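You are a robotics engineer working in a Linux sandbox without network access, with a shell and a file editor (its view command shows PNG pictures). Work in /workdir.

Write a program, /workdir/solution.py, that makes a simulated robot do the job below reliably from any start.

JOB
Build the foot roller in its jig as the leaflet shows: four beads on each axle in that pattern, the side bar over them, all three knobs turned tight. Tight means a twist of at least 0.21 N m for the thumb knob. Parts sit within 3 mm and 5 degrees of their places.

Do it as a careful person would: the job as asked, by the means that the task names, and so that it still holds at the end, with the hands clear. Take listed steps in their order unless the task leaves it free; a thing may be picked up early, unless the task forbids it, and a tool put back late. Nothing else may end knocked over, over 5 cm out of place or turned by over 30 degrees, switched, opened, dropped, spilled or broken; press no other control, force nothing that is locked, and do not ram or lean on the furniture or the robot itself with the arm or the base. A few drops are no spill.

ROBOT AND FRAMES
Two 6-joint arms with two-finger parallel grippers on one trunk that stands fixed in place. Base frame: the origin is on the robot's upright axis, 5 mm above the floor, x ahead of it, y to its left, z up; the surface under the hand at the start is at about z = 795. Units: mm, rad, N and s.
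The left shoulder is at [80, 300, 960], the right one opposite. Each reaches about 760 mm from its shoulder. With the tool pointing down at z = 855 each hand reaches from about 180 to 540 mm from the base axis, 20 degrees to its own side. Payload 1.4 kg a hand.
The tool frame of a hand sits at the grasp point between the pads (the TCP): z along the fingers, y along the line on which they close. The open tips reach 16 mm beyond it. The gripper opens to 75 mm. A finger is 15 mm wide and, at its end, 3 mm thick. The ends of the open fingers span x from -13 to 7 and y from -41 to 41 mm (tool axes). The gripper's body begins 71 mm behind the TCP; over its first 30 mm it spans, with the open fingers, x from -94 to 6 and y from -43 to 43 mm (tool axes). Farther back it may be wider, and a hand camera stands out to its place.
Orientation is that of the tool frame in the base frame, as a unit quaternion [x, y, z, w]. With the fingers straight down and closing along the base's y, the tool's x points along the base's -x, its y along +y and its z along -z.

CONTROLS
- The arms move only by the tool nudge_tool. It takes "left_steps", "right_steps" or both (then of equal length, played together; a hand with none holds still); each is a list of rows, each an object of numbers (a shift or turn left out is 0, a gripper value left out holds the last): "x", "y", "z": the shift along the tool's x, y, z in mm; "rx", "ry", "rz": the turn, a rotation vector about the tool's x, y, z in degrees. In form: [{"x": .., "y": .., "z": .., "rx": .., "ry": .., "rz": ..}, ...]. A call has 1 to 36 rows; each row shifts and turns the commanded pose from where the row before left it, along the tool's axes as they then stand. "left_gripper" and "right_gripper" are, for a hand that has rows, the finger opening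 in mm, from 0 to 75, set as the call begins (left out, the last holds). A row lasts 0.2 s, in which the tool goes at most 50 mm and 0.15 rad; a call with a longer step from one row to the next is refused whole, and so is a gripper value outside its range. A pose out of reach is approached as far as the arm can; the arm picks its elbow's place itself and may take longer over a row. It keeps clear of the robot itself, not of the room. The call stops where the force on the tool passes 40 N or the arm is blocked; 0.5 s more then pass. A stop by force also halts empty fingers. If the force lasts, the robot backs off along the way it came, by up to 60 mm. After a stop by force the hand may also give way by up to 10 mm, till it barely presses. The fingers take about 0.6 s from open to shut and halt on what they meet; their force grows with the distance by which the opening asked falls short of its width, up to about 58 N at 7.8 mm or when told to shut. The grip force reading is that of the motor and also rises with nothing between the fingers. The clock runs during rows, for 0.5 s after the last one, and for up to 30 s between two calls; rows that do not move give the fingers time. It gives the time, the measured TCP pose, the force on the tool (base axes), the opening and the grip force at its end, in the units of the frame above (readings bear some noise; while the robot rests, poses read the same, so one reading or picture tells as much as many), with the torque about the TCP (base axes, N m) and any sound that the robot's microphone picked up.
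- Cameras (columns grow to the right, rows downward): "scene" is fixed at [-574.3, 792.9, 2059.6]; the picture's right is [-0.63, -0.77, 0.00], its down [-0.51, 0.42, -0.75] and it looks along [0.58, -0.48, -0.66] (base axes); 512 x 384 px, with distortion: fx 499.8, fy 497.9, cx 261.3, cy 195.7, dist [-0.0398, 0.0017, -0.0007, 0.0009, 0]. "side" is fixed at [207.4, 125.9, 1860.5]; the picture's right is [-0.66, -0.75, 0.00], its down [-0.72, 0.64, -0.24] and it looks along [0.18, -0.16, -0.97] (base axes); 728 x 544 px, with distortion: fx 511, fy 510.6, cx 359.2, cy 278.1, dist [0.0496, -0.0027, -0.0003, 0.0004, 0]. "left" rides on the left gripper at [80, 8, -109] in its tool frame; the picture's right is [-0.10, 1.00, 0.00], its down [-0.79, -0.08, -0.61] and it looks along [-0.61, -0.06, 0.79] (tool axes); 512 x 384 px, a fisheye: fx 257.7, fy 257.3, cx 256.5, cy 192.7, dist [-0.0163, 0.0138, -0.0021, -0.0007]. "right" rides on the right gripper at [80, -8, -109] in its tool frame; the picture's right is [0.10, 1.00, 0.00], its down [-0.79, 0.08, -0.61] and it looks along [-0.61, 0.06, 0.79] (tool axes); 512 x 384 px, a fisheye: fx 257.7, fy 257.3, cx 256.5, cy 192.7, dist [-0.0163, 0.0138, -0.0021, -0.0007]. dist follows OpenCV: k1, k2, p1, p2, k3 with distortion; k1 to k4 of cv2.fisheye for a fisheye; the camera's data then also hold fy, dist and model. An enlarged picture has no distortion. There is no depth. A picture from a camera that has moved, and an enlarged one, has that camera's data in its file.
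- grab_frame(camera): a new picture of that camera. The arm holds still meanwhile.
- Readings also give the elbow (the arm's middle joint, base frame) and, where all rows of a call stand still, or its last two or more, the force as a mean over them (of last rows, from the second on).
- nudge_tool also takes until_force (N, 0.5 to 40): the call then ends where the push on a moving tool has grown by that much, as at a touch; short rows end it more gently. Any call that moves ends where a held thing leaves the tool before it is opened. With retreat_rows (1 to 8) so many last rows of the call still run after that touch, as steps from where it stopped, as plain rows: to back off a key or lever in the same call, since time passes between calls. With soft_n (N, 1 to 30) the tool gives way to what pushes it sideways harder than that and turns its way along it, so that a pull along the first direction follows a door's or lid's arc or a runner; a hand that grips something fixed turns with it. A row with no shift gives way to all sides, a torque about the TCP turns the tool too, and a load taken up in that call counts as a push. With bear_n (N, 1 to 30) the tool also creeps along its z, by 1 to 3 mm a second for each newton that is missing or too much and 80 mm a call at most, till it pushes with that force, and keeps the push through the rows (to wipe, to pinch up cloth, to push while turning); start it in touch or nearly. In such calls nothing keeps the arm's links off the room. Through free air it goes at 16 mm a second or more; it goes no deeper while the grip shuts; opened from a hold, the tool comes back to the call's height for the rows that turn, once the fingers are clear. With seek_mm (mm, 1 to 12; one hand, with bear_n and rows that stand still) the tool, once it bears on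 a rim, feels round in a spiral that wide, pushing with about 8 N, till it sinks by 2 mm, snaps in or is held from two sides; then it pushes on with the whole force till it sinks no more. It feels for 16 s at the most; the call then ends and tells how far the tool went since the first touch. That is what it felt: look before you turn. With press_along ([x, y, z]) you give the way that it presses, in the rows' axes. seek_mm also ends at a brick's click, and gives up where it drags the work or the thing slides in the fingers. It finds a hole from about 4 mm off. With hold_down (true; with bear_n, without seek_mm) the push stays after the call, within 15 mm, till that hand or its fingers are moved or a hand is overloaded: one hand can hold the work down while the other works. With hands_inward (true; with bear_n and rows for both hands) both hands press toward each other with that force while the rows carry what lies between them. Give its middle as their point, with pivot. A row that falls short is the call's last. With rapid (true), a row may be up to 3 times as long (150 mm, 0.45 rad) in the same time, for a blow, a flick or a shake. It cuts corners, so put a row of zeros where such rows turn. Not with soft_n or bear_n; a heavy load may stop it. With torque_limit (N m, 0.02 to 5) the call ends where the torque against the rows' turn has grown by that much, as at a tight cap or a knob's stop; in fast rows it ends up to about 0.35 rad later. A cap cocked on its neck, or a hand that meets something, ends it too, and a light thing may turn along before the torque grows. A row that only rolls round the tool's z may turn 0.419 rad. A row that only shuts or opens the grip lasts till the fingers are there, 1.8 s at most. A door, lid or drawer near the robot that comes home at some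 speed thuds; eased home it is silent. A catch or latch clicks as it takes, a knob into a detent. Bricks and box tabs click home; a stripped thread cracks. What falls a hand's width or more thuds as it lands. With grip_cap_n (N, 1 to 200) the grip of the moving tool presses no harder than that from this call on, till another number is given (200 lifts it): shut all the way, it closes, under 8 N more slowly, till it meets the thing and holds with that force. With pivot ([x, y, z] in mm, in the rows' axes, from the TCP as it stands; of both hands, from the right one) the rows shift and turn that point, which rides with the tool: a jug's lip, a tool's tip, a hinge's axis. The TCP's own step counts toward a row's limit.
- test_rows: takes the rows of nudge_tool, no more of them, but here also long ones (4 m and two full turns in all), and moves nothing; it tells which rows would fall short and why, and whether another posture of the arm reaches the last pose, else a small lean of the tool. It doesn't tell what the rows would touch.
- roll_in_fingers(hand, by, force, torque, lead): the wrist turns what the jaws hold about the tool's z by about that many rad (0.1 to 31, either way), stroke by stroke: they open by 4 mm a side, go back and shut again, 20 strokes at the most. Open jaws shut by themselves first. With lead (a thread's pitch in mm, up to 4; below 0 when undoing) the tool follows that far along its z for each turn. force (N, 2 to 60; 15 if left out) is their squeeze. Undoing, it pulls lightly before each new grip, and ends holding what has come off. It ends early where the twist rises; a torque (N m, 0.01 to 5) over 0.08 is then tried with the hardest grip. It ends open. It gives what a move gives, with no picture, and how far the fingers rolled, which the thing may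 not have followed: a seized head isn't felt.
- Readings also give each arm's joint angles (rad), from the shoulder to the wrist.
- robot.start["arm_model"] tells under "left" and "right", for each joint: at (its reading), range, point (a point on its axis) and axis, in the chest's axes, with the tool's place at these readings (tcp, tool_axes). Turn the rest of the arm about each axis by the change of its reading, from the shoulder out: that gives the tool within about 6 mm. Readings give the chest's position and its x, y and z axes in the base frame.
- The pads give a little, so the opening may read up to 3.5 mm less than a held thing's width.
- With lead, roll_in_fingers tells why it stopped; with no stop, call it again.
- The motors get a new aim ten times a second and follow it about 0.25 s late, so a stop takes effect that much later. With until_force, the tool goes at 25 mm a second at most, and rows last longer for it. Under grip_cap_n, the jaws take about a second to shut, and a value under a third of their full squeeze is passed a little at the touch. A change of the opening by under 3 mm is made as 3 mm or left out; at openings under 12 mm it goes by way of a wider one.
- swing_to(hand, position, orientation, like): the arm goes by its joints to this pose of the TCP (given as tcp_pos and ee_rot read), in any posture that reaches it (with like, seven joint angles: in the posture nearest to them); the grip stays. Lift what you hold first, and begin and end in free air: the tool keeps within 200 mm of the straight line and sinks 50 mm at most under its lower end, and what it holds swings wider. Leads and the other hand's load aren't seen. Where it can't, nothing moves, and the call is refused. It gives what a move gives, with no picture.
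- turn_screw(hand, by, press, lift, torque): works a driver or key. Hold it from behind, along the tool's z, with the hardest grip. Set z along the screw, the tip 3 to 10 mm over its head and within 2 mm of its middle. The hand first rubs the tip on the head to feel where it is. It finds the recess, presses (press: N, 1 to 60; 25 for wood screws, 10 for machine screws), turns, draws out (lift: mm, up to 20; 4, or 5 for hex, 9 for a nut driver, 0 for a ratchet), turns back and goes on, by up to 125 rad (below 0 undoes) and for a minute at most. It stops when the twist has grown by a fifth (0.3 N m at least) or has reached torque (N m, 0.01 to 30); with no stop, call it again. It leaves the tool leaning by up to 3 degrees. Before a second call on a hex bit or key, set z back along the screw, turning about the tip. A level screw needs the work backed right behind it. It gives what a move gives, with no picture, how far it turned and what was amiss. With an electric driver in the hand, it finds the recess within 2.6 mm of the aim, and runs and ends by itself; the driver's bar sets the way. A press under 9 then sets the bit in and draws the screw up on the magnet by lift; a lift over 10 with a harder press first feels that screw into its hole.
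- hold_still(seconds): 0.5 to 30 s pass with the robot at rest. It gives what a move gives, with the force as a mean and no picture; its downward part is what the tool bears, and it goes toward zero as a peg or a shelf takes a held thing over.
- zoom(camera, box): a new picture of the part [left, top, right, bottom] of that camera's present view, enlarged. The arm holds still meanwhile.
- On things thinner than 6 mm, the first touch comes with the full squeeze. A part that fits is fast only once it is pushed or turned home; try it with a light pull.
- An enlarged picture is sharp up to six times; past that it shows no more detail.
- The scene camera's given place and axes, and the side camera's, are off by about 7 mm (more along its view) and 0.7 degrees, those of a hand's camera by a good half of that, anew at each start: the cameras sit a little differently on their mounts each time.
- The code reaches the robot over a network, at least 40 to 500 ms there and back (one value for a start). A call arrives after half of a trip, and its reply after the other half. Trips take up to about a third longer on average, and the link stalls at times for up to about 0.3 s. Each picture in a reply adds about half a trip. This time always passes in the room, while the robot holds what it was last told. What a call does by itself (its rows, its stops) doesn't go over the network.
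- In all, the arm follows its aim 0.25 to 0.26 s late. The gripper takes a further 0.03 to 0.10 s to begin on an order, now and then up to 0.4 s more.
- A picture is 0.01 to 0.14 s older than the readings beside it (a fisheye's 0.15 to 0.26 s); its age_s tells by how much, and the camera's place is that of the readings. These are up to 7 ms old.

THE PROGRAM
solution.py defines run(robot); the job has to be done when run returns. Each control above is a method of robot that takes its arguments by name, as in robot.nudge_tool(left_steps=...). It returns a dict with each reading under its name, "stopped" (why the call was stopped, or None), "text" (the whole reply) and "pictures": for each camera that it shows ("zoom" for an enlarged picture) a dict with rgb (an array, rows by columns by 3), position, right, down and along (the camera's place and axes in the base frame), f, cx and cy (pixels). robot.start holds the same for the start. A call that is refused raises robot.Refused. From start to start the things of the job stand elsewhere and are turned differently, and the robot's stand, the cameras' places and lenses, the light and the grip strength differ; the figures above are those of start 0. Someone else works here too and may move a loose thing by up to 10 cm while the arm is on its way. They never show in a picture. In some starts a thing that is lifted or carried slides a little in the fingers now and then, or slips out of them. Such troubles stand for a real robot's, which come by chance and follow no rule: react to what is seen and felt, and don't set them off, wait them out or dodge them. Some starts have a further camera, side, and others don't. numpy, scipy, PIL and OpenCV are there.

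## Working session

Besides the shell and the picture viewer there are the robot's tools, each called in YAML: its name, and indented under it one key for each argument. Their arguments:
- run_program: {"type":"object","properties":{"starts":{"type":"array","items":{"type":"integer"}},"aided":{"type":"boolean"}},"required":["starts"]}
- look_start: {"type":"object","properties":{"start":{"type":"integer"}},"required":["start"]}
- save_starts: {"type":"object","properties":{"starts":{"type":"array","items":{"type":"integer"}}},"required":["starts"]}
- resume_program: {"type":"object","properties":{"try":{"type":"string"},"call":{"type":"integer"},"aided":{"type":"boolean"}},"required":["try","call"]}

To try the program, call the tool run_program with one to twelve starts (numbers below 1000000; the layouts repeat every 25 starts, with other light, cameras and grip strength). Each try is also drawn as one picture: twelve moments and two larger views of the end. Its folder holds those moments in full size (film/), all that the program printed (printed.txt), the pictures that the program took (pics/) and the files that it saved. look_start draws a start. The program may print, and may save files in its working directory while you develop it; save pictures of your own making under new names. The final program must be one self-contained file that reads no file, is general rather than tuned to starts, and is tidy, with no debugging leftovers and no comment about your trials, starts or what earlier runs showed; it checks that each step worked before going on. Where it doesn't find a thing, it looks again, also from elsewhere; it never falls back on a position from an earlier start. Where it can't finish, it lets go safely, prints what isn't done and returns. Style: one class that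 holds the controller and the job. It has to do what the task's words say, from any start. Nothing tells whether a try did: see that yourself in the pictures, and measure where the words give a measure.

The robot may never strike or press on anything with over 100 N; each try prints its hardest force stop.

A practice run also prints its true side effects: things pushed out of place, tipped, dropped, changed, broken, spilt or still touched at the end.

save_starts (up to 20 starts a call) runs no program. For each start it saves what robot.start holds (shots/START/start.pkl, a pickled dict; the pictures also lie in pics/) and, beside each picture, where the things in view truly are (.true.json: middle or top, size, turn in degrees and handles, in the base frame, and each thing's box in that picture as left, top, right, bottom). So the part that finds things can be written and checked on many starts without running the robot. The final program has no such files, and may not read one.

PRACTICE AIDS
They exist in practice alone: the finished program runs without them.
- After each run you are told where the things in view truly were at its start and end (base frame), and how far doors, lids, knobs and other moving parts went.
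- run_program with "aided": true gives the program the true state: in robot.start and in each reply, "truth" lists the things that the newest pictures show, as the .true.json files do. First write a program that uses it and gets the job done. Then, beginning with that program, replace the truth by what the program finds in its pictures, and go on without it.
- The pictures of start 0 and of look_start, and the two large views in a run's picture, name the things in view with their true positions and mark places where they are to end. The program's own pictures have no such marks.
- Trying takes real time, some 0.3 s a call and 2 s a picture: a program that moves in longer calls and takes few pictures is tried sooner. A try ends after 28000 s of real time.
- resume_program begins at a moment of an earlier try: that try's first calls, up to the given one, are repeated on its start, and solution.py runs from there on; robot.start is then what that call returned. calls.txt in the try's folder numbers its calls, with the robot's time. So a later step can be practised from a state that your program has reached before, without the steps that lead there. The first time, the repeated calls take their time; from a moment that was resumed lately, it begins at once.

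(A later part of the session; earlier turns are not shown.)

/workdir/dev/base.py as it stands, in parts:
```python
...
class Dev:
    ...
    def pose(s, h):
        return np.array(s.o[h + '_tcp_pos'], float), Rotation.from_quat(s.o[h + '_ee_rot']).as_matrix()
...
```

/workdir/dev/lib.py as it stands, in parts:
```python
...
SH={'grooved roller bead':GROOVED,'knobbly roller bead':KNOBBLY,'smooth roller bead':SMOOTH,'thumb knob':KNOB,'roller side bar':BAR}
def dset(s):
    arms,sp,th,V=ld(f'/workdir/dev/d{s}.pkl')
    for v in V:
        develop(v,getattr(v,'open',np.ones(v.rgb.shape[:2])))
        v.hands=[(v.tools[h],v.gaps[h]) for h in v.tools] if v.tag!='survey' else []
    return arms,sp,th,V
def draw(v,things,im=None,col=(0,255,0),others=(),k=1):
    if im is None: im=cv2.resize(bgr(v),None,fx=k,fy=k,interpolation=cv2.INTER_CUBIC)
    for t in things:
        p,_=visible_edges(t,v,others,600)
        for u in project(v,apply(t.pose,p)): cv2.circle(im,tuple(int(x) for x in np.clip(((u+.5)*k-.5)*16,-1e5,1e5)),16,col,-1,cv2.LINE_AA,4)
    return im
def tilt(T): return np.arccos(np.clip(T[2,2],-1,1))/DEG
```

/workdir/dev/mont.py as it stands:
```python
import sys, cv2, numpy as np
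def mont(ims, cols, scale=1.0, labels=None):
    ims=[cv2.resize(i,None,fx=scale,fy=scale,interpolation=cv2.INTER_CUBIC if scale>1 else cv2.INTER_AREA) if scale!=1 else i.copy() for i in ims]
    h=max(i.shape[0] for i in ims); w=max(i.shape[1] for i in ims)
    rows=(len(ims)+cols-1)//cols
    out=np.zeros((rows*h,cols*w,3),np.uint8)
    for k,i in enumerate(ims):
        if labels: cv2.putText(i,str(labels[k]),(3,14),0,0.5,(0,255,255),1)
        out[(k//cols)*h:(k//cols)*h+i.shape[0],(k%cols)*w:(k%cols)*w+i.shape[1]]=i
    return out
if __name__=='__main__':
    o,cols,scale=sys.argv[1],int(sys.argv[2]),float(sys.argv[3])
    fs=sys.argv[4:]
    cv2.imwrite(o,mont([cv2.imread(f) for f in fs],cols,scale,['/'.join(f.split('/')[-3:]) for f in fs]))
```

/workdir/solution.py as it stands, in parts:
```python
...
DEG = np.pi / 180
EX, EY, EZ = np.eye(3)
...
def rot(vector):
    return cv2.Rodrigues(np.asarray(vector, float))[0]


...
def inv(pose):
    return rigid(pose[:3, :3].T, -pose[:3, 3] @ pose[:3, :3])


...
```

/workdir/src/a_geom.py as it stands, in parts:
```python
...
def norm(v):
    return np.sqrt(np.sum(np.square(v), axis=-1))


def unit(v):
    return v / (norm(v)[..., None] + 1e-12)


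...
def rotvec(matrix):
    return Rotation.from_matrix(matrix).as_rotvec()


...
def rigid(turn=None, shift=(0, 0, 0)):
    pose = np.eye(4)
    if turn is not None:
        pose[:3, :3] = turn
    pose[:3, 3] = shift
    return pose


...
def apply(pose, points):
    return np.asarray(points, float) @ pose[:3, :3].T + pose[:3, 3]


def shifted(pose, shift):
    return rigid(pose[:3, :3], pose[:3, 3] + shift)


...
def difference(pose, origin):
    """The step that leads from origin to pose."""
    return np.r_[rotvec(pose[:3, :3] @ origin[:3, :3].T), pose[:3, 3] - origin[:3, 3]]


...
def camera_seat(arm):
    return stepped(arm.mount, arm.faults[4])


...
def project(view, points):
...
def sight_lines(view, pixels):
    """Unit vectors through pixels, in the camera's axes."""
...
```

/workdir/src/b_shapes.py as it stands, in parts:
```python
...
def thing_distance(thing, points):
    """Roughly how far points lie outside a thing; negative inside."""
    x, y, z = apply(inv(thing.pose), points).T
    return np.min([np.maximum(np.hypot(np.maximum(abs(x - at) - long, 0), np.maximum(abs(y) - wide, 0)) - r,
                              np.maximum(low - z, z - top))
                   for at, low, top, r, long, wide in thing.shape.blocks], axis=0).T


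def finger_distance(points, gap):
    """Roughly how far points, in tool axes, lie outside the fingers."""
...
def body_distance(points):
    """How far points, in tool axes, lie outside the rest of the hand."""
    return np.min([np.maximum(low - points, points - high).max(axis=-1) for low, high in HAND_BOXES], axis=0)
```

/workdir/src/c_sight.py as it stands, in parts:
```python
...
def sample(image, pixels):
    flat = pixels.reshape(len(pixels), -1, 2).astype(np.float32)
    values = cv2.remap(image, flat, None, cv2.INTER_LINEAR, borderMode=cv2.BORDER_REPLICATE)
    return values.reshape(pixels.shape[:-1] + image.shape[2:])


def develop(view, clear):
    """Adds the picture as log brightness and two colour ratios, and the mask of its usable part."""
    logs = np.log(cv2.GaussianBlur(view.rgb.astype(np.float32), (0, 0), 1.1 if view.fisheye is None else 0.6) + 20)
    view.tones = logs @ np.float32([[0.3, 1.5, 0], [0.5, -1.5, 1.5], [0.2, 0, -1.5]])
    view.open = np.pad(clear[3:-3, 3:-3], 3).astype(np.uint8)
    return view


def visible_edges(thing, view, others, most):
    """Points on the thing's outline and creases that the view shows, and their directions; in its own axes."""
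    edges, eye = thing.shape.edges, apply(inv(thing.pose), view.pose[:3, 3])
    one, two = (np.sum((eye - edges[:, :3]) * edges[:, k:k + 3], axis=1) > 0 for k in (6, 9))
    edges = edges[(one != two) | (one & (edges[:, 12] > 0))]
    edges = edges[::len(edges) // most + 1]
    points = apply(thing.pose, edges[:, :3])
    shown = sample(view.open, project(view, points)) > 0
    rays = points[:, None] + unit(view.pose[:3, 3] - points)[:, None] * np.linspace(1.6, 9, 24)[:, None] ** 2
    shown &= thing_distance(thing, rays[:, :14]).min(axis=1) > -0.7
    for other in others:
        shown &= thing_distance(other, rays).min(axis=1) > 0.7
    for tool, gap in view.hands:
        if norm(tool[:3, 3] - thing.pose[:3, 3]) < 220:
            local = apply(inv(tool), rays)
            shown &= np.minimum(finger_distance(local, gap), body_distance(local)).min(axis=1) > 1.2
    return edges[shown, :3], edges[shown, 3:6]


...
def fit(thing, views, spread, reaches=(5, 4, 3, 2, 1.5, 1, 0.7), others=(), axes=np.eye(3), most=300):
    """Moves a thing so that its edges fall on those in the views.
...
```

View /workdir/v/a.png

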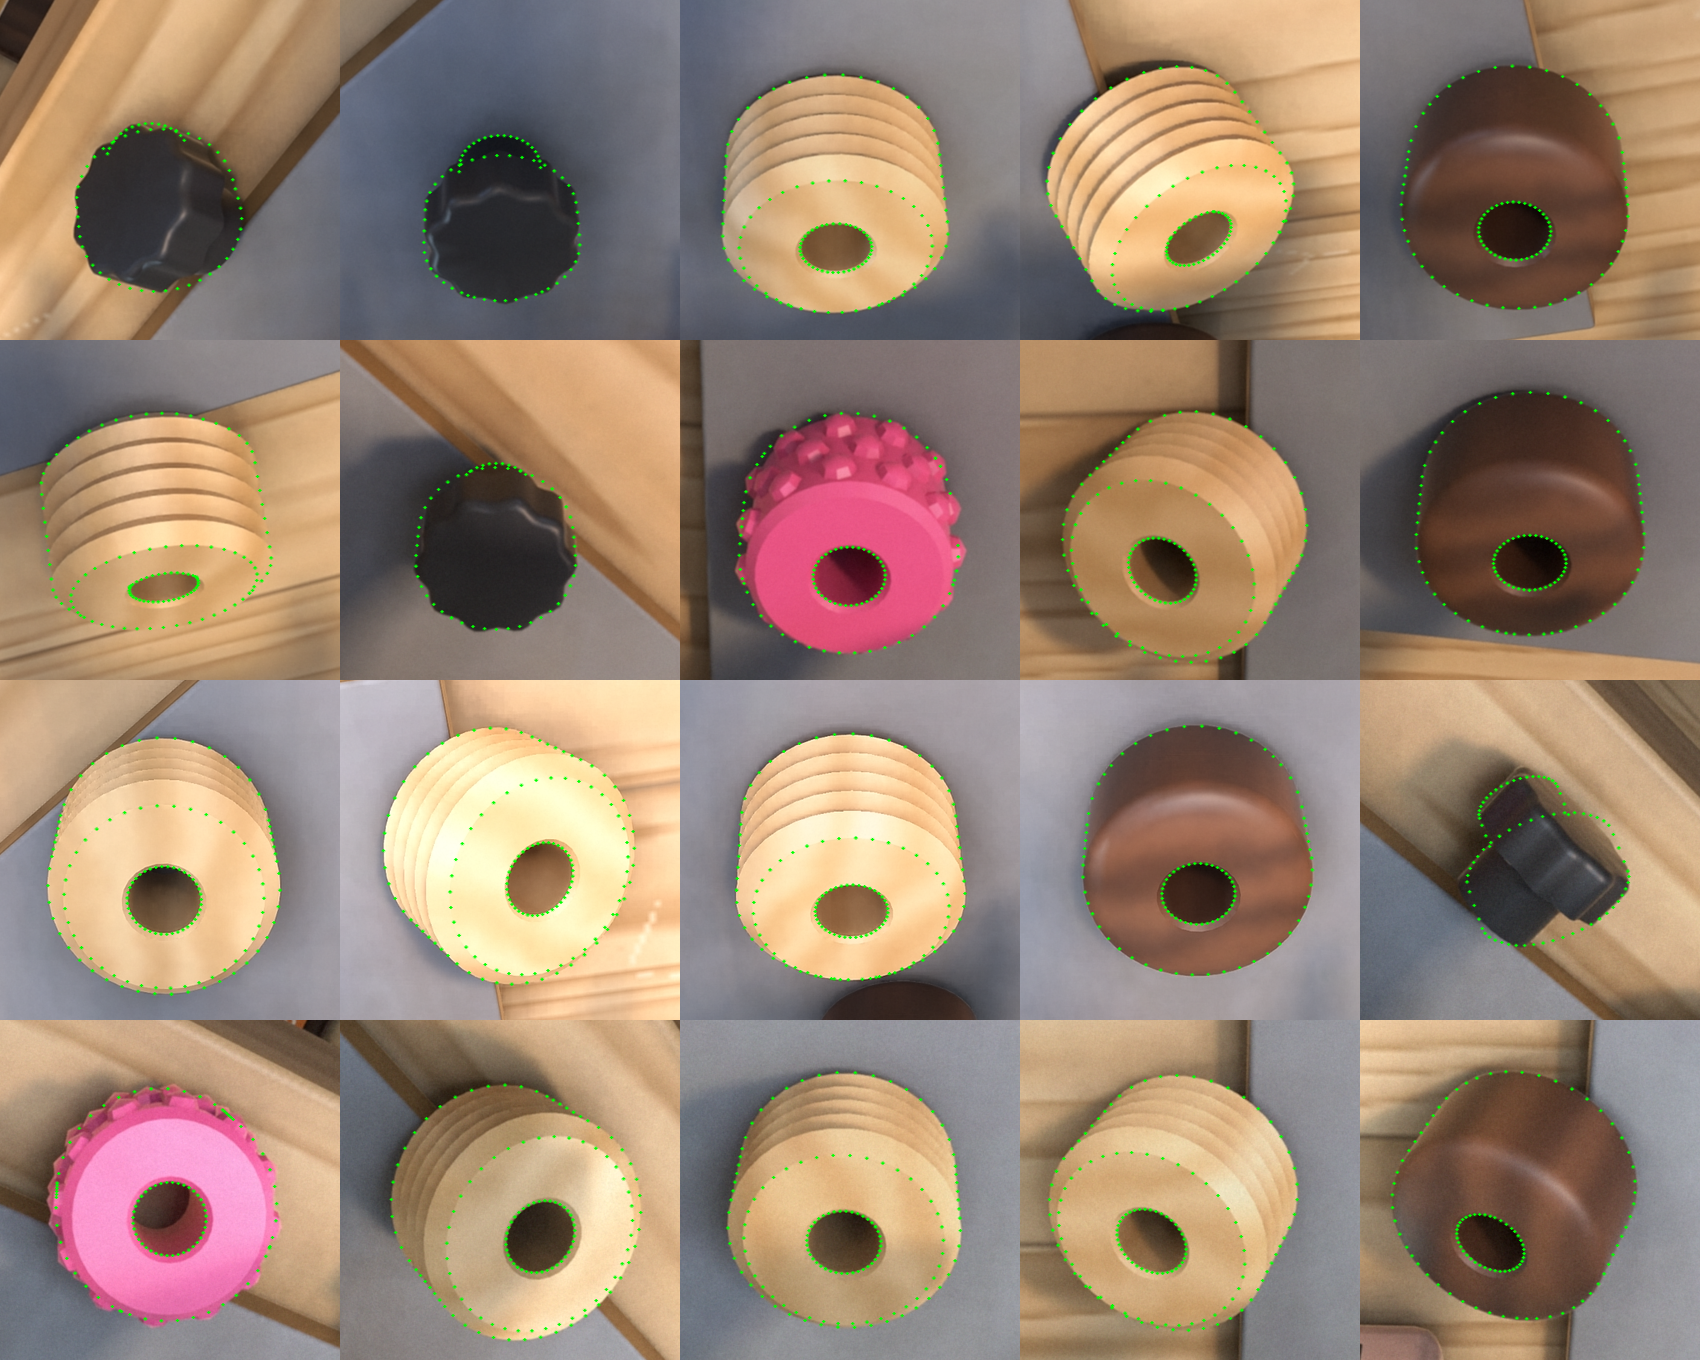

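```bash
cd /workdir && cat > src/d_find.py <<'EOF'


# ---------------------------------------------------------------- finding things

CELL = 2.0
GROUND = np.dstack(np.meshgrid(np.arange(160, 760, CELL), np.arange(-640, 640, CELL), 0, indexing="ij"))[..., :3]


def plan_view(view, height):
    """The picture spread out on a level plane, and how far each cell of it can be trusted."""
    coarse = GROUND.reshape(len(GROUND) // 4, 4, -1, 4, 3).mean(axis=(1, 3)) + height * EZ
    sight = view.pose[:3, 3] - coarse
    trust = np.maximum(unit(sight)[..., 2] - 0.55, 0) / norm(sight) * 250
    fine = cv2.resize(np.dstack([project(view, coarse), trust]).astype(np.float32), None, fx=4, fy=4)
    return sample(view.tones, fine[..., :2]), fine[..., 2] * sample(view.open, fine[..., :2])


def dark_spots(views, height, radius):
    """How much darker than its surroundings a disc at that height is, over the ground."""
    total, weight = 0, 0.15
    for view in views:
        tones, trust = plan_view(view, height)
        trust = cv2.erode(trust, np.ones((int(radius) | 1,) * 2))
        light = cv2.GaussianBlur(tones[..., 0], (0, 0), 0.3 * radius / CELL)
        disc = cv2.getStructuringElement(cv2.MORPH_ELLIPSE, (int(3 * radius / CELL) | 1,) * 2)
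        total += trust * np.sqrt(np.clip(cv2.morphologyEx(light, cv2.MORPH_BLACKHAT, disc), 0, 0.5))
        weight += trust
    return cv2.GaussianBlur(total / weight, (0, 0), 0.3 * radius / CELL)


def peaks(chart, count, apart):
    rows, columns = np.nonzero((chart == ndimage.maximum_filter(chart, int(2 * apart / CELL))) & (chart > 0.1))
    return GROUND[rows, columns][np.argsort(-chart[rows, columns])[:count]]
EOF
cat > dev/t6.py <<'EOF'
from lib import *
import time
ims=[]
for s in (1,12,23):
    arms,sp,th,V=dset(s); V=[v for v in V if v.tag=='survey']
    t0=time.time()
    P=[plan_view(v,9) for v in V]; w=np.array([p[1] for p in P])**2; im=(np.array([p[0] for p in P])*w[...,None]).sum(0)/(w.sum(0)[...,None]+1e-9)
    im=np.exp(im@np.linalg.inv(np.float32([[0.3, 1.5, 0], [0.5, -1.5, 1.5], [0.2, 0, -1.5]])))-20
    ims.append(np.clip(im,0,255).astype(np.uint8)[:,:,::-1].copy())
    for c in (np.max([dark_spots(V,h,6.6) for h in (25,30,35)],0),dark_spots(V,22,14),np.max([dark_spots(V,h,3.5) for h in (24,32)],0)):
        im=cv2.cvtColor(np.clip(c*400,0,255).astype(np.uint8),cv2.COLOR_GRAY2BGR)
        for t in th: cv2.circle(im,(int((t['c'][1]+640)/2),int((t['c'][0]-160)/2)),11,(0,0,255) if 'knob' in t['name'][-4:] else (0,255,0),1)
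        ims.append(im)
    print(time.time()-t0)
cv2.imwrite('/workdir/v/a.png',mont([ims[i+4*j] for i in range(4) for j in range(3)],3,1))
EOF
cd dev; OMP_NUM_THREADS=1 python3 t6.py
```

```text
2.1228086948394775
2.101714611053467
2.000039577484131
```

View /workdir/v/a.png

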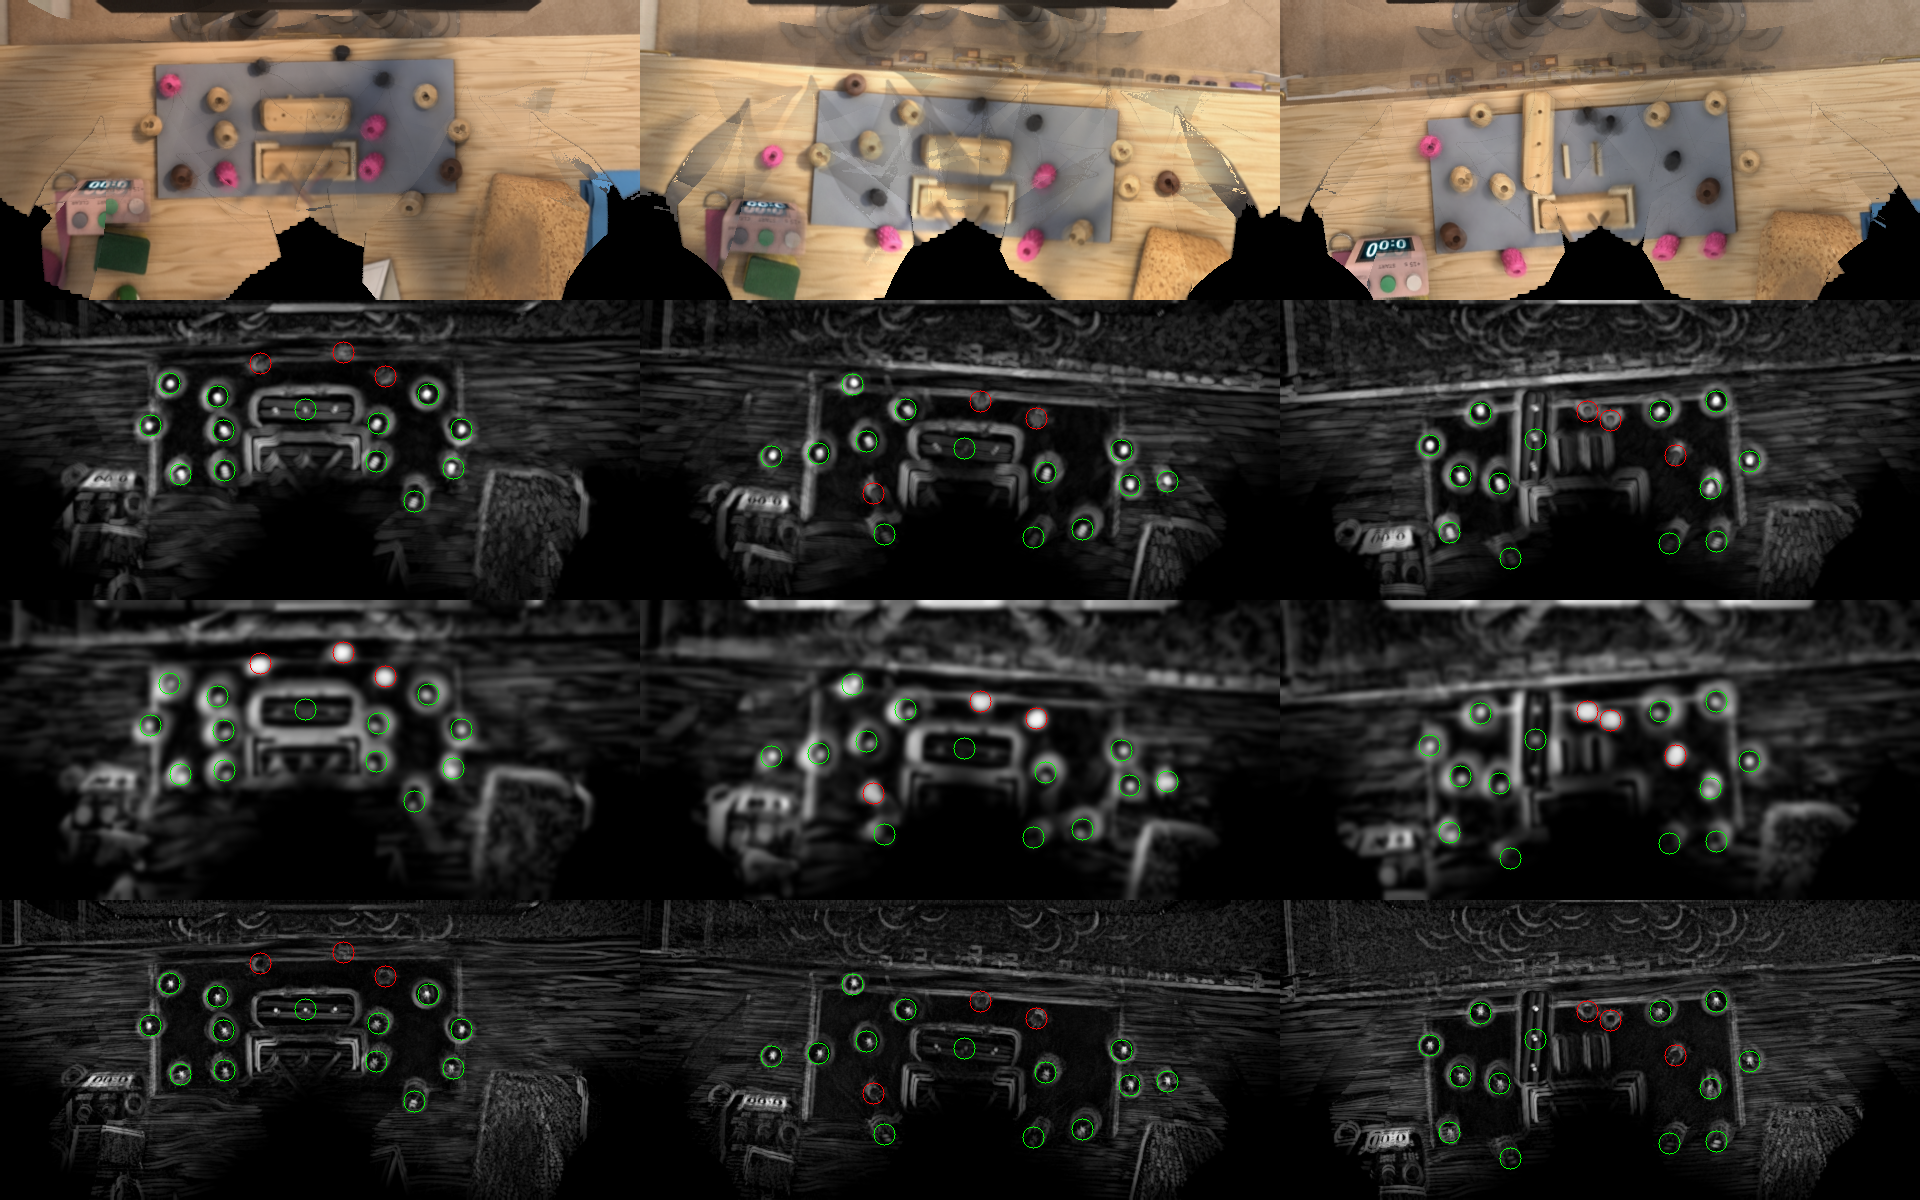

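```bash
cd /workdir && python3 - <<'EOF'
s=open('src/c_sight.py').read()
a=s.index('def develop'); b=s.index('def visible_edges')
s=s[:a]+'''def tones_of(rgb, blur):
    """Log brightness, and the log ratios of red to green and of green to blue."""
    logs = np.log(cv2.GaussianBlur(rgb.astype(np.float32), (0, 0), blur) + 20)
    return logs @ np.float32([[0.3, 1.5, 0], [0.5, -1.5, 1.5], [0.2, 0, -1.5]])


def mask_hand(view, seat, margin):
    """Marks the part of a wide view that neither the lens's rim nor its own hand covers."""
    pixels = np.mgrid[1.5:view.rgb.shape[1]:4, 1.5:view.rgb.shape[0]:4].T
    rays = apply(seat, sight_lines(view, pixels)[:, :, None] * np.arange(70, 200, 4)[:, None])
    clear = np.minimum(finger_distance(rays, view.gap), body_distance(rays)).min(axis=2) > margin
    clear &= norm(pixels - view.centre) < 1.03 * view.focal[0]
    view.open = np.pad(np.kron(clear[1:-1, 1:-1], np.ones((4, 4))), 4).astype(np.uint8)


'''+s[b:]
open('src/c_sight.py','w').write(s)
EOF
cat > src/d_find.py <<'EOF'


# ---------------------------------------------------------------- finding things

CELL = 2.0
GROUND = np.stack(np.meshgrid(np.arange(160, 800, CELL), np.arange(-640, 640, CELL), 0, indexing="ij"), -1)[:, :, 0]
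MAT = 9.0


def plan_view(view, height):
    """The picture spread out on a level plane, and how far each cell of it can be trusted."""
    coarse = cv2.resize(GROUND, None, fx=0.25, fy=0.25) + height * EZ
    sight = view.pose[:3, 3] - coarse
    trust = np.maximum(unit(sight)[..., 2] - 0.4, 0) ** 1.5 * 400 / norm(sight)
    fine = cv2.resize(np.dstack([project(view, coarse), trust]).astype(np.float32), None, fx=4, fy=4)
    return sample(view.tones, fine[..., :2]), fine[..., 2] * sample(view.open, fine[..., :2])


def plan(views, height):
    """The tones of a level plane, blended from all views; NaN where none shows it."""
    tones, trust = map(np.array, zip(*(plan_view(view, height) for view in views)))
    return np.einsum("nijk,nij->ijk", tones, trust) / np.where(trust.any(axis=0), trust.sum(axis=0), np.nan)[..., None]


def dark_spots(views, height, radius):
    """How much darker than its surroundings a disc at that height is, over the ground."""
    total, weight = 0, 0.1
    disc = cv2.getStructuringElement(cv2.MORPH_ELLIPSE, (int(3 * radius / CELL) | 1,) * 2)
    for view in views:
        tones, trust = plan_view(view, height)
        trust = cv2.erode(trust, np.ones((int(radius) | 1,) * 2))
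        light = cv2.GaussianBlur(tones[..., 0], (0, 0), 0.3 * radius / CELL)
        total += trust * np.sqrt(np.clip(cv2.morphologyEx(light, cv2.MORPH_BLACKHAT, disc), 0, 0.5))
        weight += trust
    return cv2.GaussianBlur(total / weight, (0, 0), 0.3 * radius / CELL)


def peaks(chart, count, apart):
    """The cells of the highest local maxima."""
    cells = np.argwhere((chart == ndimage.maximum_filter(chart, int(2 * apart / CELL))) & (chart > 0.05))
    return [tuple(cell) for cell in cells[np.argsort(-chart[tuple(cells.T)])[:count]]]


def best_views(views, point, count):
    """The nearest views that show a point, steep ones first."""
    showing = [view for view in views if sample(view.open, project(view, point + 8 * np.eye(3))).all()]
    return sorted(showing, key=lambda v: norm(v.pose[:3, 3] - point) ** 2 / max(v.pose[2, 3] - point[2], 20))[:count]


def best_fit(shape, poses, views, spread, reaches=(8, 6, 5, 4, 3, 2, 1.5, 1), **more):
    fits = [fit(Record(shape=shape, pose=pose), views, spread, reaches, **more) for pose in poses]
    return max(fits, key=lambda found: found.score)


def leanings(angles, count):
    """Turns that tip the vertical by each angle toward so many sides."""
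    sides = [rot(EZ * 2 * np.pi * i / count)[:, 0] for i in range(count)]
    return [rot(side * angle * DEG) for angle in angles for side in (sides if angle % 180 else sides[:1])]


def tones_within(thing, views):
    ring = apply(thing.pose, [0.27 * thing.shape.width * turn[:, 2] + 4 * EZ for turn in leanings([90], 12)])
    tones = [np.median(sample(view.tones, project(view, ring)), axis=0) for view in views]
    return np.median(tones, axis=0)


def bead_kind(thing, views):
    _, redness, yellowness = tones_within(thing, views)
    return KNOBBLY if redness - yellowness > 0.8 else SMOOTH if redness > yellowness else GROOVED


def distinct(things):
    """The best of things that share a place."""
    kept = []
    for thing in sorted(things, key=lambda t: -t.score):
        if all(thing_distance(other, thing.pose[:3, 3]) > 6 for other in kept):
            kept.append(thing)
    return kept


def find_beads(views, allowed, count):
    heights = np.array([25, 30, 35])
    charts = np.array([dark_spots(views, height, 6.6) for height in heights])
    beads = []
    for cell in peaks(charts.max(axis=0) * allowed, count, 12):
        hole = GROUND[cell] + heights[charts[(..., *cell)].argmax()] * EZ
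        near = best_views(views, hole, 6)
        if len(near) >= 2:
            starts = [rigid(turn, hole - 12 * turn[:, 2]) for turn in leanings([0, 23], 6)]
            bead = best_fit(GROOVED, starts, near[:4], [0.3] * 3 + [4] * 3)
            beads.append(best_fit(bead_kind(bead, near), [bead.pose], near, [0.3] * 3 + [4] * 3, (3, 2, 1.5, 1)))
    return beads


def find_knobs(views, allowed, count):
    knobs = []
    for cell in peaks(np.maximum(dark_spots(views, 12, 14), dark_spots(views, 23, 14)) * allowed, count, 12):
        near = best_views(views, GROUND[cell] + 18 * EZ, 6)
        if len(near) >= 2:
            starts = [rigid(turn, GROUND[cell] + 20 * EZ - 3 * turn[:, 2]) for turn in leanings([0, 60, 110, 180], 6)]
            knobs.append(best_fit(KNOB, starts, near, [0.5] * 3 + [6] * 3))
    return knobs


def slab_places(views, count):
    """Likely poses of wooden slabs like the side bar, by their outline against the mat and by their holes."""
    warmth = np.nan_to_num(plan(views, MAT + 18)[..., 1:].sum(axis=2), nan=0.3)
    holes = cv2.dilate(np.maximum(dark_spots(views, MAT + 15, 3.5), dark_spots(views, MAT + 23, 3.5)), np.ones((3, 3)))
    patch = GROUND[:109, :109] - GROUND[54, 54]
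    turns = [rot(EZ * yaw * DEG) for yaw in range(0, 180, 4)]
    charts = []
    for turn in turns:
        depth = thing_distance(Record(shape=BAR, pose=rigid(turn)), patch)
        inside, outside = depth < 0, (depth > 0) & (depth < 12)
        dots = np.min([norm(patch - x * turn[:, 0]) for x in AXLES], axis=0) < 2
        charts.append(cv2.filter2D(warmth, -1, inside / inside.sum() - outside / outside.sum())
                      + cv2.filter2D(holes, -1, dots / dots.sum() - inside / inside.sum()))
    best = np.argmax(charts, axis=0)
    return [rigid(turns[best[cell]], GROUND[cell]) for cell in peaks(np.max(charts, axis=0), count, 40)]


def find_frame(views, places):
    frames = []
    for place in places:
        starts = [place @ rigid(shift=(x, y, MAT + 16)) for x in (-12, 0, 12) for y in (-10, 0, 10)]
        near = best_views(views, place[:3, 3] + 80 * EZ, 8)
        frames.append(best_fit(FRAME, starts, near, [0.01, 0.01, 0.1, 8, 8, 2], most=100))
    return max(frames, key=lambda frame: frame.score)


def find_bars(views, places):
    starts = [rigid(shift=(x, 0, MAT + z)) for x in (-7, 0, 7) for z in (8, 16)]
    return [best_fit(BAR, [place @ start for start in starts], best_views(views, place[:3, 3], 6),
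                     [0.1] * 3 + [6] * 3, most=150) for place in places]
EOF
python3 - <<'EOF'
s=open('/workdir/dev/lib.py').read()
s=s.replace("""        develop(v,getattr(v,'open',np.ones(v.rgb.shape[:2])))
""","""        v.tones=tones_of(v.rgb,1.1 if v.fisheye is None else .6)
        if v.tag=='survey':
            if v.hand not in M: mask_hand(v,camera_seat(arms[v.hand]),2.5); M[v.hand]=v.open
            v.open=M[v.hand]
        else: v.open=np.pad(np.ones(np.array(v.rgb.shape[:2])-8,np.uint8),4)
""").replace("d{s}.pkl')\n","d{s}.pkl'); M={}\n")
open('/workdir/dev/lib.py','w').write(s)
EOF
cat > dev/t7.py <<'EOF'
from lib import *
import time
out={}
for s in map(int,sys.argv[1:]):
    arms,sp,th,V=dset(s); V=[v for v in V if v.tag=='survey']
    t0=time.time()
    B=find_beads(V,1,45); t1=time.time(); K=find_knobs(V,1,14); t2=time.time(); P=slab_places(V,4); F=find_frame(V,P); R=find_bars(V,P); t3=time.time()
    print('==',s,np.array([t1-t0,t2-t1,t3-t2]),'frame',F.pose[:3,3],round(F.score,2),rotvec(F.pose[:3,:3])/DEG,'bars',np.array([r.score for r in R]))
    D=distinct(B+K+R); used=[]; line=[]
    for t in th:
        d=min(D,key=lambda d:norm(d.pose[:3,3]-t['c']))
        if norm(d.pose[:3,3]-t['c'])>12: print('  MISSING',t['name'],t['c'],t['tilt']); continue
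        used.append(id(d)); d.t=t
        if d.shape is not SH[t['name']] or abs(tilt(d.pose)-t['tilt'])>5: print('  WRONG',t['name'],d.shape.name,t['c'],t['tilt'],tilt(d.pose),d.score)
        line.append('%s%.2f'%(d.shape.name[0],d.score))
    print('  ',' '.join(sorted(line)),'| false',' '.join('%s%.2f'%(d.shape.name[0],d.score) for d in [d for d in D if id(d) not in used][:5]))
    pickle.dump((F.pose,[(d.shape.name,d.pose,d.score,getattr(d,'t',None),tones_within(d,best_views(V,d.pose[:3,3],6) or V[:1])) for d in D]),open(f'/workdir/dev/f{s}.pkl','wb'))
EOF
cd dev; export OMP_NUM_THREADS=1; python3 t7.py 0 1 3 5 8 12 > /tmp/o1 2>&1 & python3 t7.py 15 18 19 20 22 23 > /tmp/o2 2>&1; wait; cat /tmp/o1 /tmp/o2
```

```text
== 0 [9.66 6.39 4.07] frame [339.75 -37.73  24.3 ] 0.09 [ 0.03  0.15 90.96] bars [0.57 0.17 0.34 0.32]
   g0.45 g0.46 g0.49 g0.50 g0.62 g0.62 k0.68 k0.69 k0.72 k0.72 s0.57 s0.66 s0.71 t0.68 t0.69 t0.69 | false s0.42 g0.36 t0.31 t0.30 g0.29
== 1 [9.26 6.06 4.01] frame [ 380.27 -137.21   24.62] 0.09 [ 0.13  0.23 74.97] bars [0.58 0.22 0.19 0.15]
   g0.46 g0.53 g0.56 g0.57 g0.58 g0.58 k0.60 k0.68 k0.70 k0.73 s0.58 s0.64 s0.70 t0.56 t0.60 t0.65 | false g0.33 g0.31 g0.30 s0.30 g0.27
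== 3 [9.33 5.09 4.02] frame [277.38  82.98  24.64] 0.12 [-0.06  0.05 52.18] bars [0.58 0.14 0.32 0.15]
  MISSING knobbly roller bead [563.56 -98.07  17.  ] 16
  MISSING thumb knob [540.63  48.95  20.  ] 0
  WRONG thumb knob thumb knob [259.89 104.19  11.  ] 0 25.740419093087514 0.4565846700703086
   g0.52 g0.54 g0.56 g0.60 g0.62 g0.63 k0.63 k0.67 k0.70 s0.58 s0.65 s0.73 t0.46 t0.69 | false g0.40 g0.34 g0.33 t0.29 g0.27
== 5 [9.55 5.89 3.71] frame [ 522.52 -115.8    25.31] 0.18 [ -0.2    0.37 166.53] bars [0.64 0.19 0.19 0.19]
  MISSING knobbly roller bead [634.69 107.46  19.  ] 25
   g0.56 g0.56 g0.58 g0.61 g0.69 g0.69 k0.67 k0.71 k0.78 s0.64 s0.75 s0.79 t0.64 t0.68 t0.71 | false g0.49 g0.42 s0.41 g0.40 g0.39
== 8 [9.61 5.92 3.82] frame [ 322.42 -147.22   24.34] 0.1 [ 0.02  0.21 72.7 ] bars [0.58 0.19 0.17 0.34]
  WRONG thumb knob thumb knob [ 223.24 -171.19   14.  ] 95 128.42749049486386 0.33915963854550263
   g0.53 g0.57 g0.60 g0.62 g0.64 g0.66 k0.68 k0.75 k0.79 k0.81 s0.58 s0.69 s0.85 t0.34 t0.63 t0.74 | false g0.44 t0.39 s0.36 s0.32 t0.27
== 12 [9.62 5.59 3.79] frame [ 531.65 -315.65   25.87] 0.11 [  0.14   0.09 143.13] bars [0.62 0.18 0.16 0.12]
  WRONG knobbly roller bead knobbly bead [635.57 147.78  22.  ] 0 5.642109636311433 0.6413391075339154
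  MISSING knobbly roller bead [ 628.47 -151.19   19.  ] 24
  WRONG thumb knob thumb knob [ 546.38 -173.88   20.  ] 0 63.274871918174455 0.6439874978558121
   g0.43 g0.50 g0.50 g0.51 g0.56 g0.57 k0.62 k0.64 k0.72 s0.61 s0.62 s0.65 t0.59 t0.63 t0.64 | false g0.36 g0.34 s0.32 t0.29 g0.28
== 15 [9.28 6.16 3.78] frame [ 348.59 -123.89   25.11] 0.11 [-0.23  0.05 87.8 ] bars [0.55 0.27 0.14 0.33]
   g0.49 g0.50 g0.59 g0.63 g0.64 g0.66 k0.63 k0.66 k0.68 k0.73 s0.55 s0.69 s0.79 t0.65 t0.66 t0.67 | false g0.33 g0.30 t0.29 g0.27 s0.25
== 18 [9.76 6.15 3.95] frame [577.39 426.5   24.97] 0.15 [ 0.24  0.18 -3.03] bars [0.57 0.14 0.21 0.3 ]
  MISSING knobbly roller bead [530.36  61.63  20.  ] 29
  WRONG knobbly roller bead knobbly bead [ 397.96 -470.76   13.  ] 0 8.23924534346316 0.55986238729895
   g0.52 g0.53 g0.58 g0.60 g0.61 g0.66 k0.56 k0.70 k0.72 s0.57 s0.69 s0.74 t0.57 t0.67 t0.71 | false k0.29 g0.28 s0.28 g0.27 g0.26
== 19 [8.86 6.13 3.86] frame [369.85 -42.18  24.39] 0.11 [-0.11  0.44 66.32] bars [0.54 0.16 0.33 0.11]
   g0.46 g0.58 g0.58 g0.58 g0.59 g0.62 k0.67 k0.72 k0.74 k0.74 s0.54 s0.61 s0.73 t0.71 t0.71 t0.73 | false g0.39 g0.30 t0.28 t0.27 t0.26
== 20 [9.04 5.62 3.9 ] frame [ 470.04 -187.82   24.25] 0.13 [  0.31   0.21 165.54] bars [0.54 0.19 0.35 0.2 ]
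  MISSING knobbly roller bead [579.22 -12.78  19.  ] 24
   g0.41 g0.43 g0.44 g0.55 g0.56 g0.61 k0.56 k0.67 k0.68 s0.54 s0.65 s0.70 t0.56 t0.61 t0.64 | false g0.31 s0.29 t0.29 g0.27 g0.27
== 22 [9.25 5.99 3.98] frame [453.91  63.92  23.66] 0.6 [-0.35 -0.08 94.11] bars [0.59 0.34 0.3  0.39]
  MISSING grooved roller bead [552.73 -86.48  19.  ] 22
   g0.53 g0.61 g0.63 g0.63 g0.67 k0.68 k0.70 k0.73 k0.74 s0.59 s0.76 s0.77 t0.65 t0.71 t0.72 | false g0.44 s0.39 t0.26 t0.26 t0.25
== 23 [9.36 5.72 3.87] frame [652.74 514.35  25.61] 0.13 [-0.05  0.1  24.87] bars [0.6  0.39 0.18 0.38]
  MISSING knobbly roller bead [646.69 139.93  19.  ] 25
   g0.54 g0.58 g0.62 g0.69 g0.73 g0.73 k0.59 k0.60 k0.75 s0.60 s0.82 s0.83 t0.72 t0.75 t0.79 | false g0.51 g0.48 s0.39 t0.30 t0.27
```

```bash
cd /workdir && python3 - <<'EOF'
s=open('src/d_find.py').read()
a=s.index('def slab_places')
s=s[:a]+'''def rod_chart(views):
    """How much each cell of the ground looks like the foot of an upright axle."""
    total, weight = 0, 0.2
    for view in views:
        tones, trust = zip(*(plan_view(view, height) for height in range(40, 125, 12)))
        streaks, trust = np.mean(tones, axis=0), cv2.erode(np.sqrt(np.min(trust, axis=0)), np.ones((9, 9)))
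        aside = unit(np.cross(EZ, GROUND - view.pose[:3, 3]))
        a, b, c, d = (sample(streaks, (GROUND - GROUND[0, 0] + k * aside)[..., 1::-1] / CELL) for k in (-8, -4, 4, 8))
        total += trust * np.sqrt(np.minimum(np.minimum(norm(a - b), norm(c - d)), 0.4))
        weight += trust
    return total / weight


def slab_places(views, marks, count):
    """Likely poses of a wooden slab, by its outline against the mat and by three marks in a row on it."""
    warmth = np.nan_to_num(plan(views, MAT + 18)[..., 1:].sum(axis=2), nan=0.3)
    marks = cv2.dilate(marks, np.ones((3, 3)))
    patch = GROUND[:109, :109] - GROUND[54, 54]
    turns = [rot(EZ * yaw * DEG) for yaw in range(0, 180, 3)]
    charts = []
    for turn in turns:
        depth = thing_distance(Record(shape=BAR, pose=rigid(turn)), patch)
        inside, outside = depth < 0, (depth > 0) & (depth < 12)
        row = [np.roll(marks, np.round(x * turn[:2, 0] / CELL).astype(int), (0, 1)) for x in AXLES]
        charts.append(0.3 * cv2.filter2D(warmth, -1, inside / inside.sum() - outside / outside.sum())
                      + (np.min(row, axis=0) + np.mean(row, axis=0)) / 2 - cv2.filter2D(marks, -1, inside / inside.sum()))
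    best = np.argmax(charts, axis=0)
    return [rigid(turns[best[cell]], GROUND[cell]) for cell in peaks(np.max(charts, axis=0), count, 20)]


def find_frame(views):
    frames = [best_fit(FRAME, [shifted(place, (MAT + 16) * EZ)], best_views(views, place[:3, 3] + 80 * EZ, 8),
                       [0.01, 0.01, 0.1, 8, 8, 2]) for place in slab_places(views, rod_chart(views), 8)]
    return max(frames, key=lambda frame: frame.score, default=None)


def find_bars(views):
    holes = np.maximum(dark_spots(views, MAT + 15, 3.5), dark_spots(views, MAT + 23, 3.5))
    starts = [rigid(shift=(x, 0, MAT + z)) for x in (-7, 0, 7) for z in (8, 16)]
    return [best_fit(BAR, [place @ start for start in starts], best_views(views, place[:3, 3], 6),
                     [0.1] * 3 + [6] * 3, most=150) for place in slab_places(views, holes, 4)]
'''
open('src/d_find.py','w').write(s)
EOF
cat > dev/t8.py <<'EOF'
from lib import *
import time
ims=[];im2=[]
for s in map(int,sys.argv[1:]):
    arms,sp,th,VV=dset(s); V=[v for v in VV if v.tag=='survey']
    t0=time.time(); F=find_frame(V); t1=time.time(); R=find_bars(V)
    Z=[v for v in VV if v.tag=='jigzoom']; F2=fit(F,Z,[.01,.01,.05,3,3,3],(3,2,1.5,1,.7,.5))
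    print(s,round(t1-t0,1),F.pose[:3,3],round(F.score,2),rotvec(F.pose[:3,:3])/DEG,'| zoom',difference(F2.pose,F.pose)/([DEG]*3+[1]*3),round(F2.score,2),'bars',np.array([r.score for r in R]),R[0].pose[:3,3])
    pickle.dump(F2.pose,open(f'/workdir/dev/F{s}.pkl','wb'))
    ims.append(cv2.cvtColor(np.clip(rod_chart(V)*400,0,255).astype(np.uint8),cv2.COLOR_GRAY2BGR)); im2.append(draw(Z[0],[F2],k=1.5))
cv2.imwrite(f'/workdir/v/a{sys.argv[1]}.png',mont([i[:,120:520] for i in ims],3,1)); cv2.imwrite(f'/workdir/v/b{sys.argv[1]}.png',mont(im2[:2],2,1))
EOF
cd dev; export OMP_NUM_THREADS=1; python3 t8.py 0 1 3 5 8 12 > /tmp/o1 2>&1 & python3 t8.py 15 18 19 20 22 23 > /tmp/o2 2>&1; wait; cat /tmp/o1 /tmp/o2
```

```text
0 4.1 [448.29 -36.79  24.03] 0.64 [-0.29 -0.48 91.34] | zoom [-0.14 -0.07 -0.42  0.12  0.59 -0.73] 0.35 bars [0.57 0.19 0.16 0.34] [349.12 -39.08  25.53]
1 4.0 [476.69 -28.43  23.09] 0.58 [-0.41 -0.27 91.17] | zoom [ 0.1  -0.01  0.26  1.12  0.29 -0.59] 0.42 bars [0.58 0.17 0.2  0.17] [378.96 -29.75  24.46]
3 3.9 [ 469.26 -117.94   23.96] 0.41 [-0.24 -0.45 90.28] | zoom [ 0.01  0.17  0.35 -0.14  0.89  0.3 ] 0.38 bars [0.57 0.19 0.17 0.13] [370.82 -58.33  25.08]
5 3.9 [669.12 490.27  22.56] 0.14 [ 0.25  0.09 17.55] | zoom [ 0.01  0.02 -0.2   0.72 -0.31  0.28] 0.03 bars [0.64 0.18 0.13 0.22] [451.25 -45.16  25.27]
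8 4.1 [432.28 -10.86  24.61] 0.62 [-0.46 -0.01 90.73] | zoom [ 0.16  0.02 -0.1   0.04  0.88  0.54] 0.5 bars [0.58 0.15 0.2  0.34] [333.18 -11.48  26.23]
12 4.0 [570.38 638.3   25.58] 0.14 [ 0.13  0.04 96.52] | zoom [0. 0. 0. 0. 0. 0.] 0.0 bars [0.6  0.14 0.22 0.14] [455.41  10.99  24.9 ]
15 4.4 [438.19 -69.17  23.53] 0.62 [-0.35 -0.32 88.93] | zoom [ 0.07  0.28 -0.42 -0.48  0.85  0.65] 0.41 bars [0.55 0.16 0.18 0.39] [339.32 -66.73  24.86]
18 3.9 [ 443.65 -149.05   23.87] 0.41 [-0.34 -0.16 89.03] | zoom [0.12 0.08 0.25 0.49 0.49 1.39] 0.45 bars [0.57 0.17 0.17 0.12] [346.34 -87.04  25.51]
19 3.7 [ 450.1  -163.24   23.  ] 0.65 [-0.22 -0.24 83.68] | zoom [ 0.22  0.08 -0.22  0.21  1.29  0.6 ] 0.44 bars [0.54 0.4  0.23 0.18] [ 352.33 -152.27   25.02]
20 3.9 [ 491.55 -109.9    24.49] 0.57 [-0.5  -0.51 88.97] | zoom [0.14 0.15 0.38 0.28 1.2  0.48] 0.41 bars [0.54 0.17 0.38 0.16] [ 393.8  -107.86   24.93]
22 4.2 [454.08  63.88  23.59] 0.64 [-0.41 -0.02 94.16] | zoom [ 0.22 -0.03  0.21  0.38  0.76  0.8 ] 0.42 bars [0.6  0.17 0.39 0.18] [371.29  56.07  25.27]
23 4.0 [ 597.83 -355.6    27.1 ] 0.11 [ 0.44 -0.46 85.74] | zoom [-0.05  0.09  2.68  1.79  0.52  0.01] 0.19 bars [0.6  0.39 0.16 0.38] [ 437.52 -129.67   16.19]
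```

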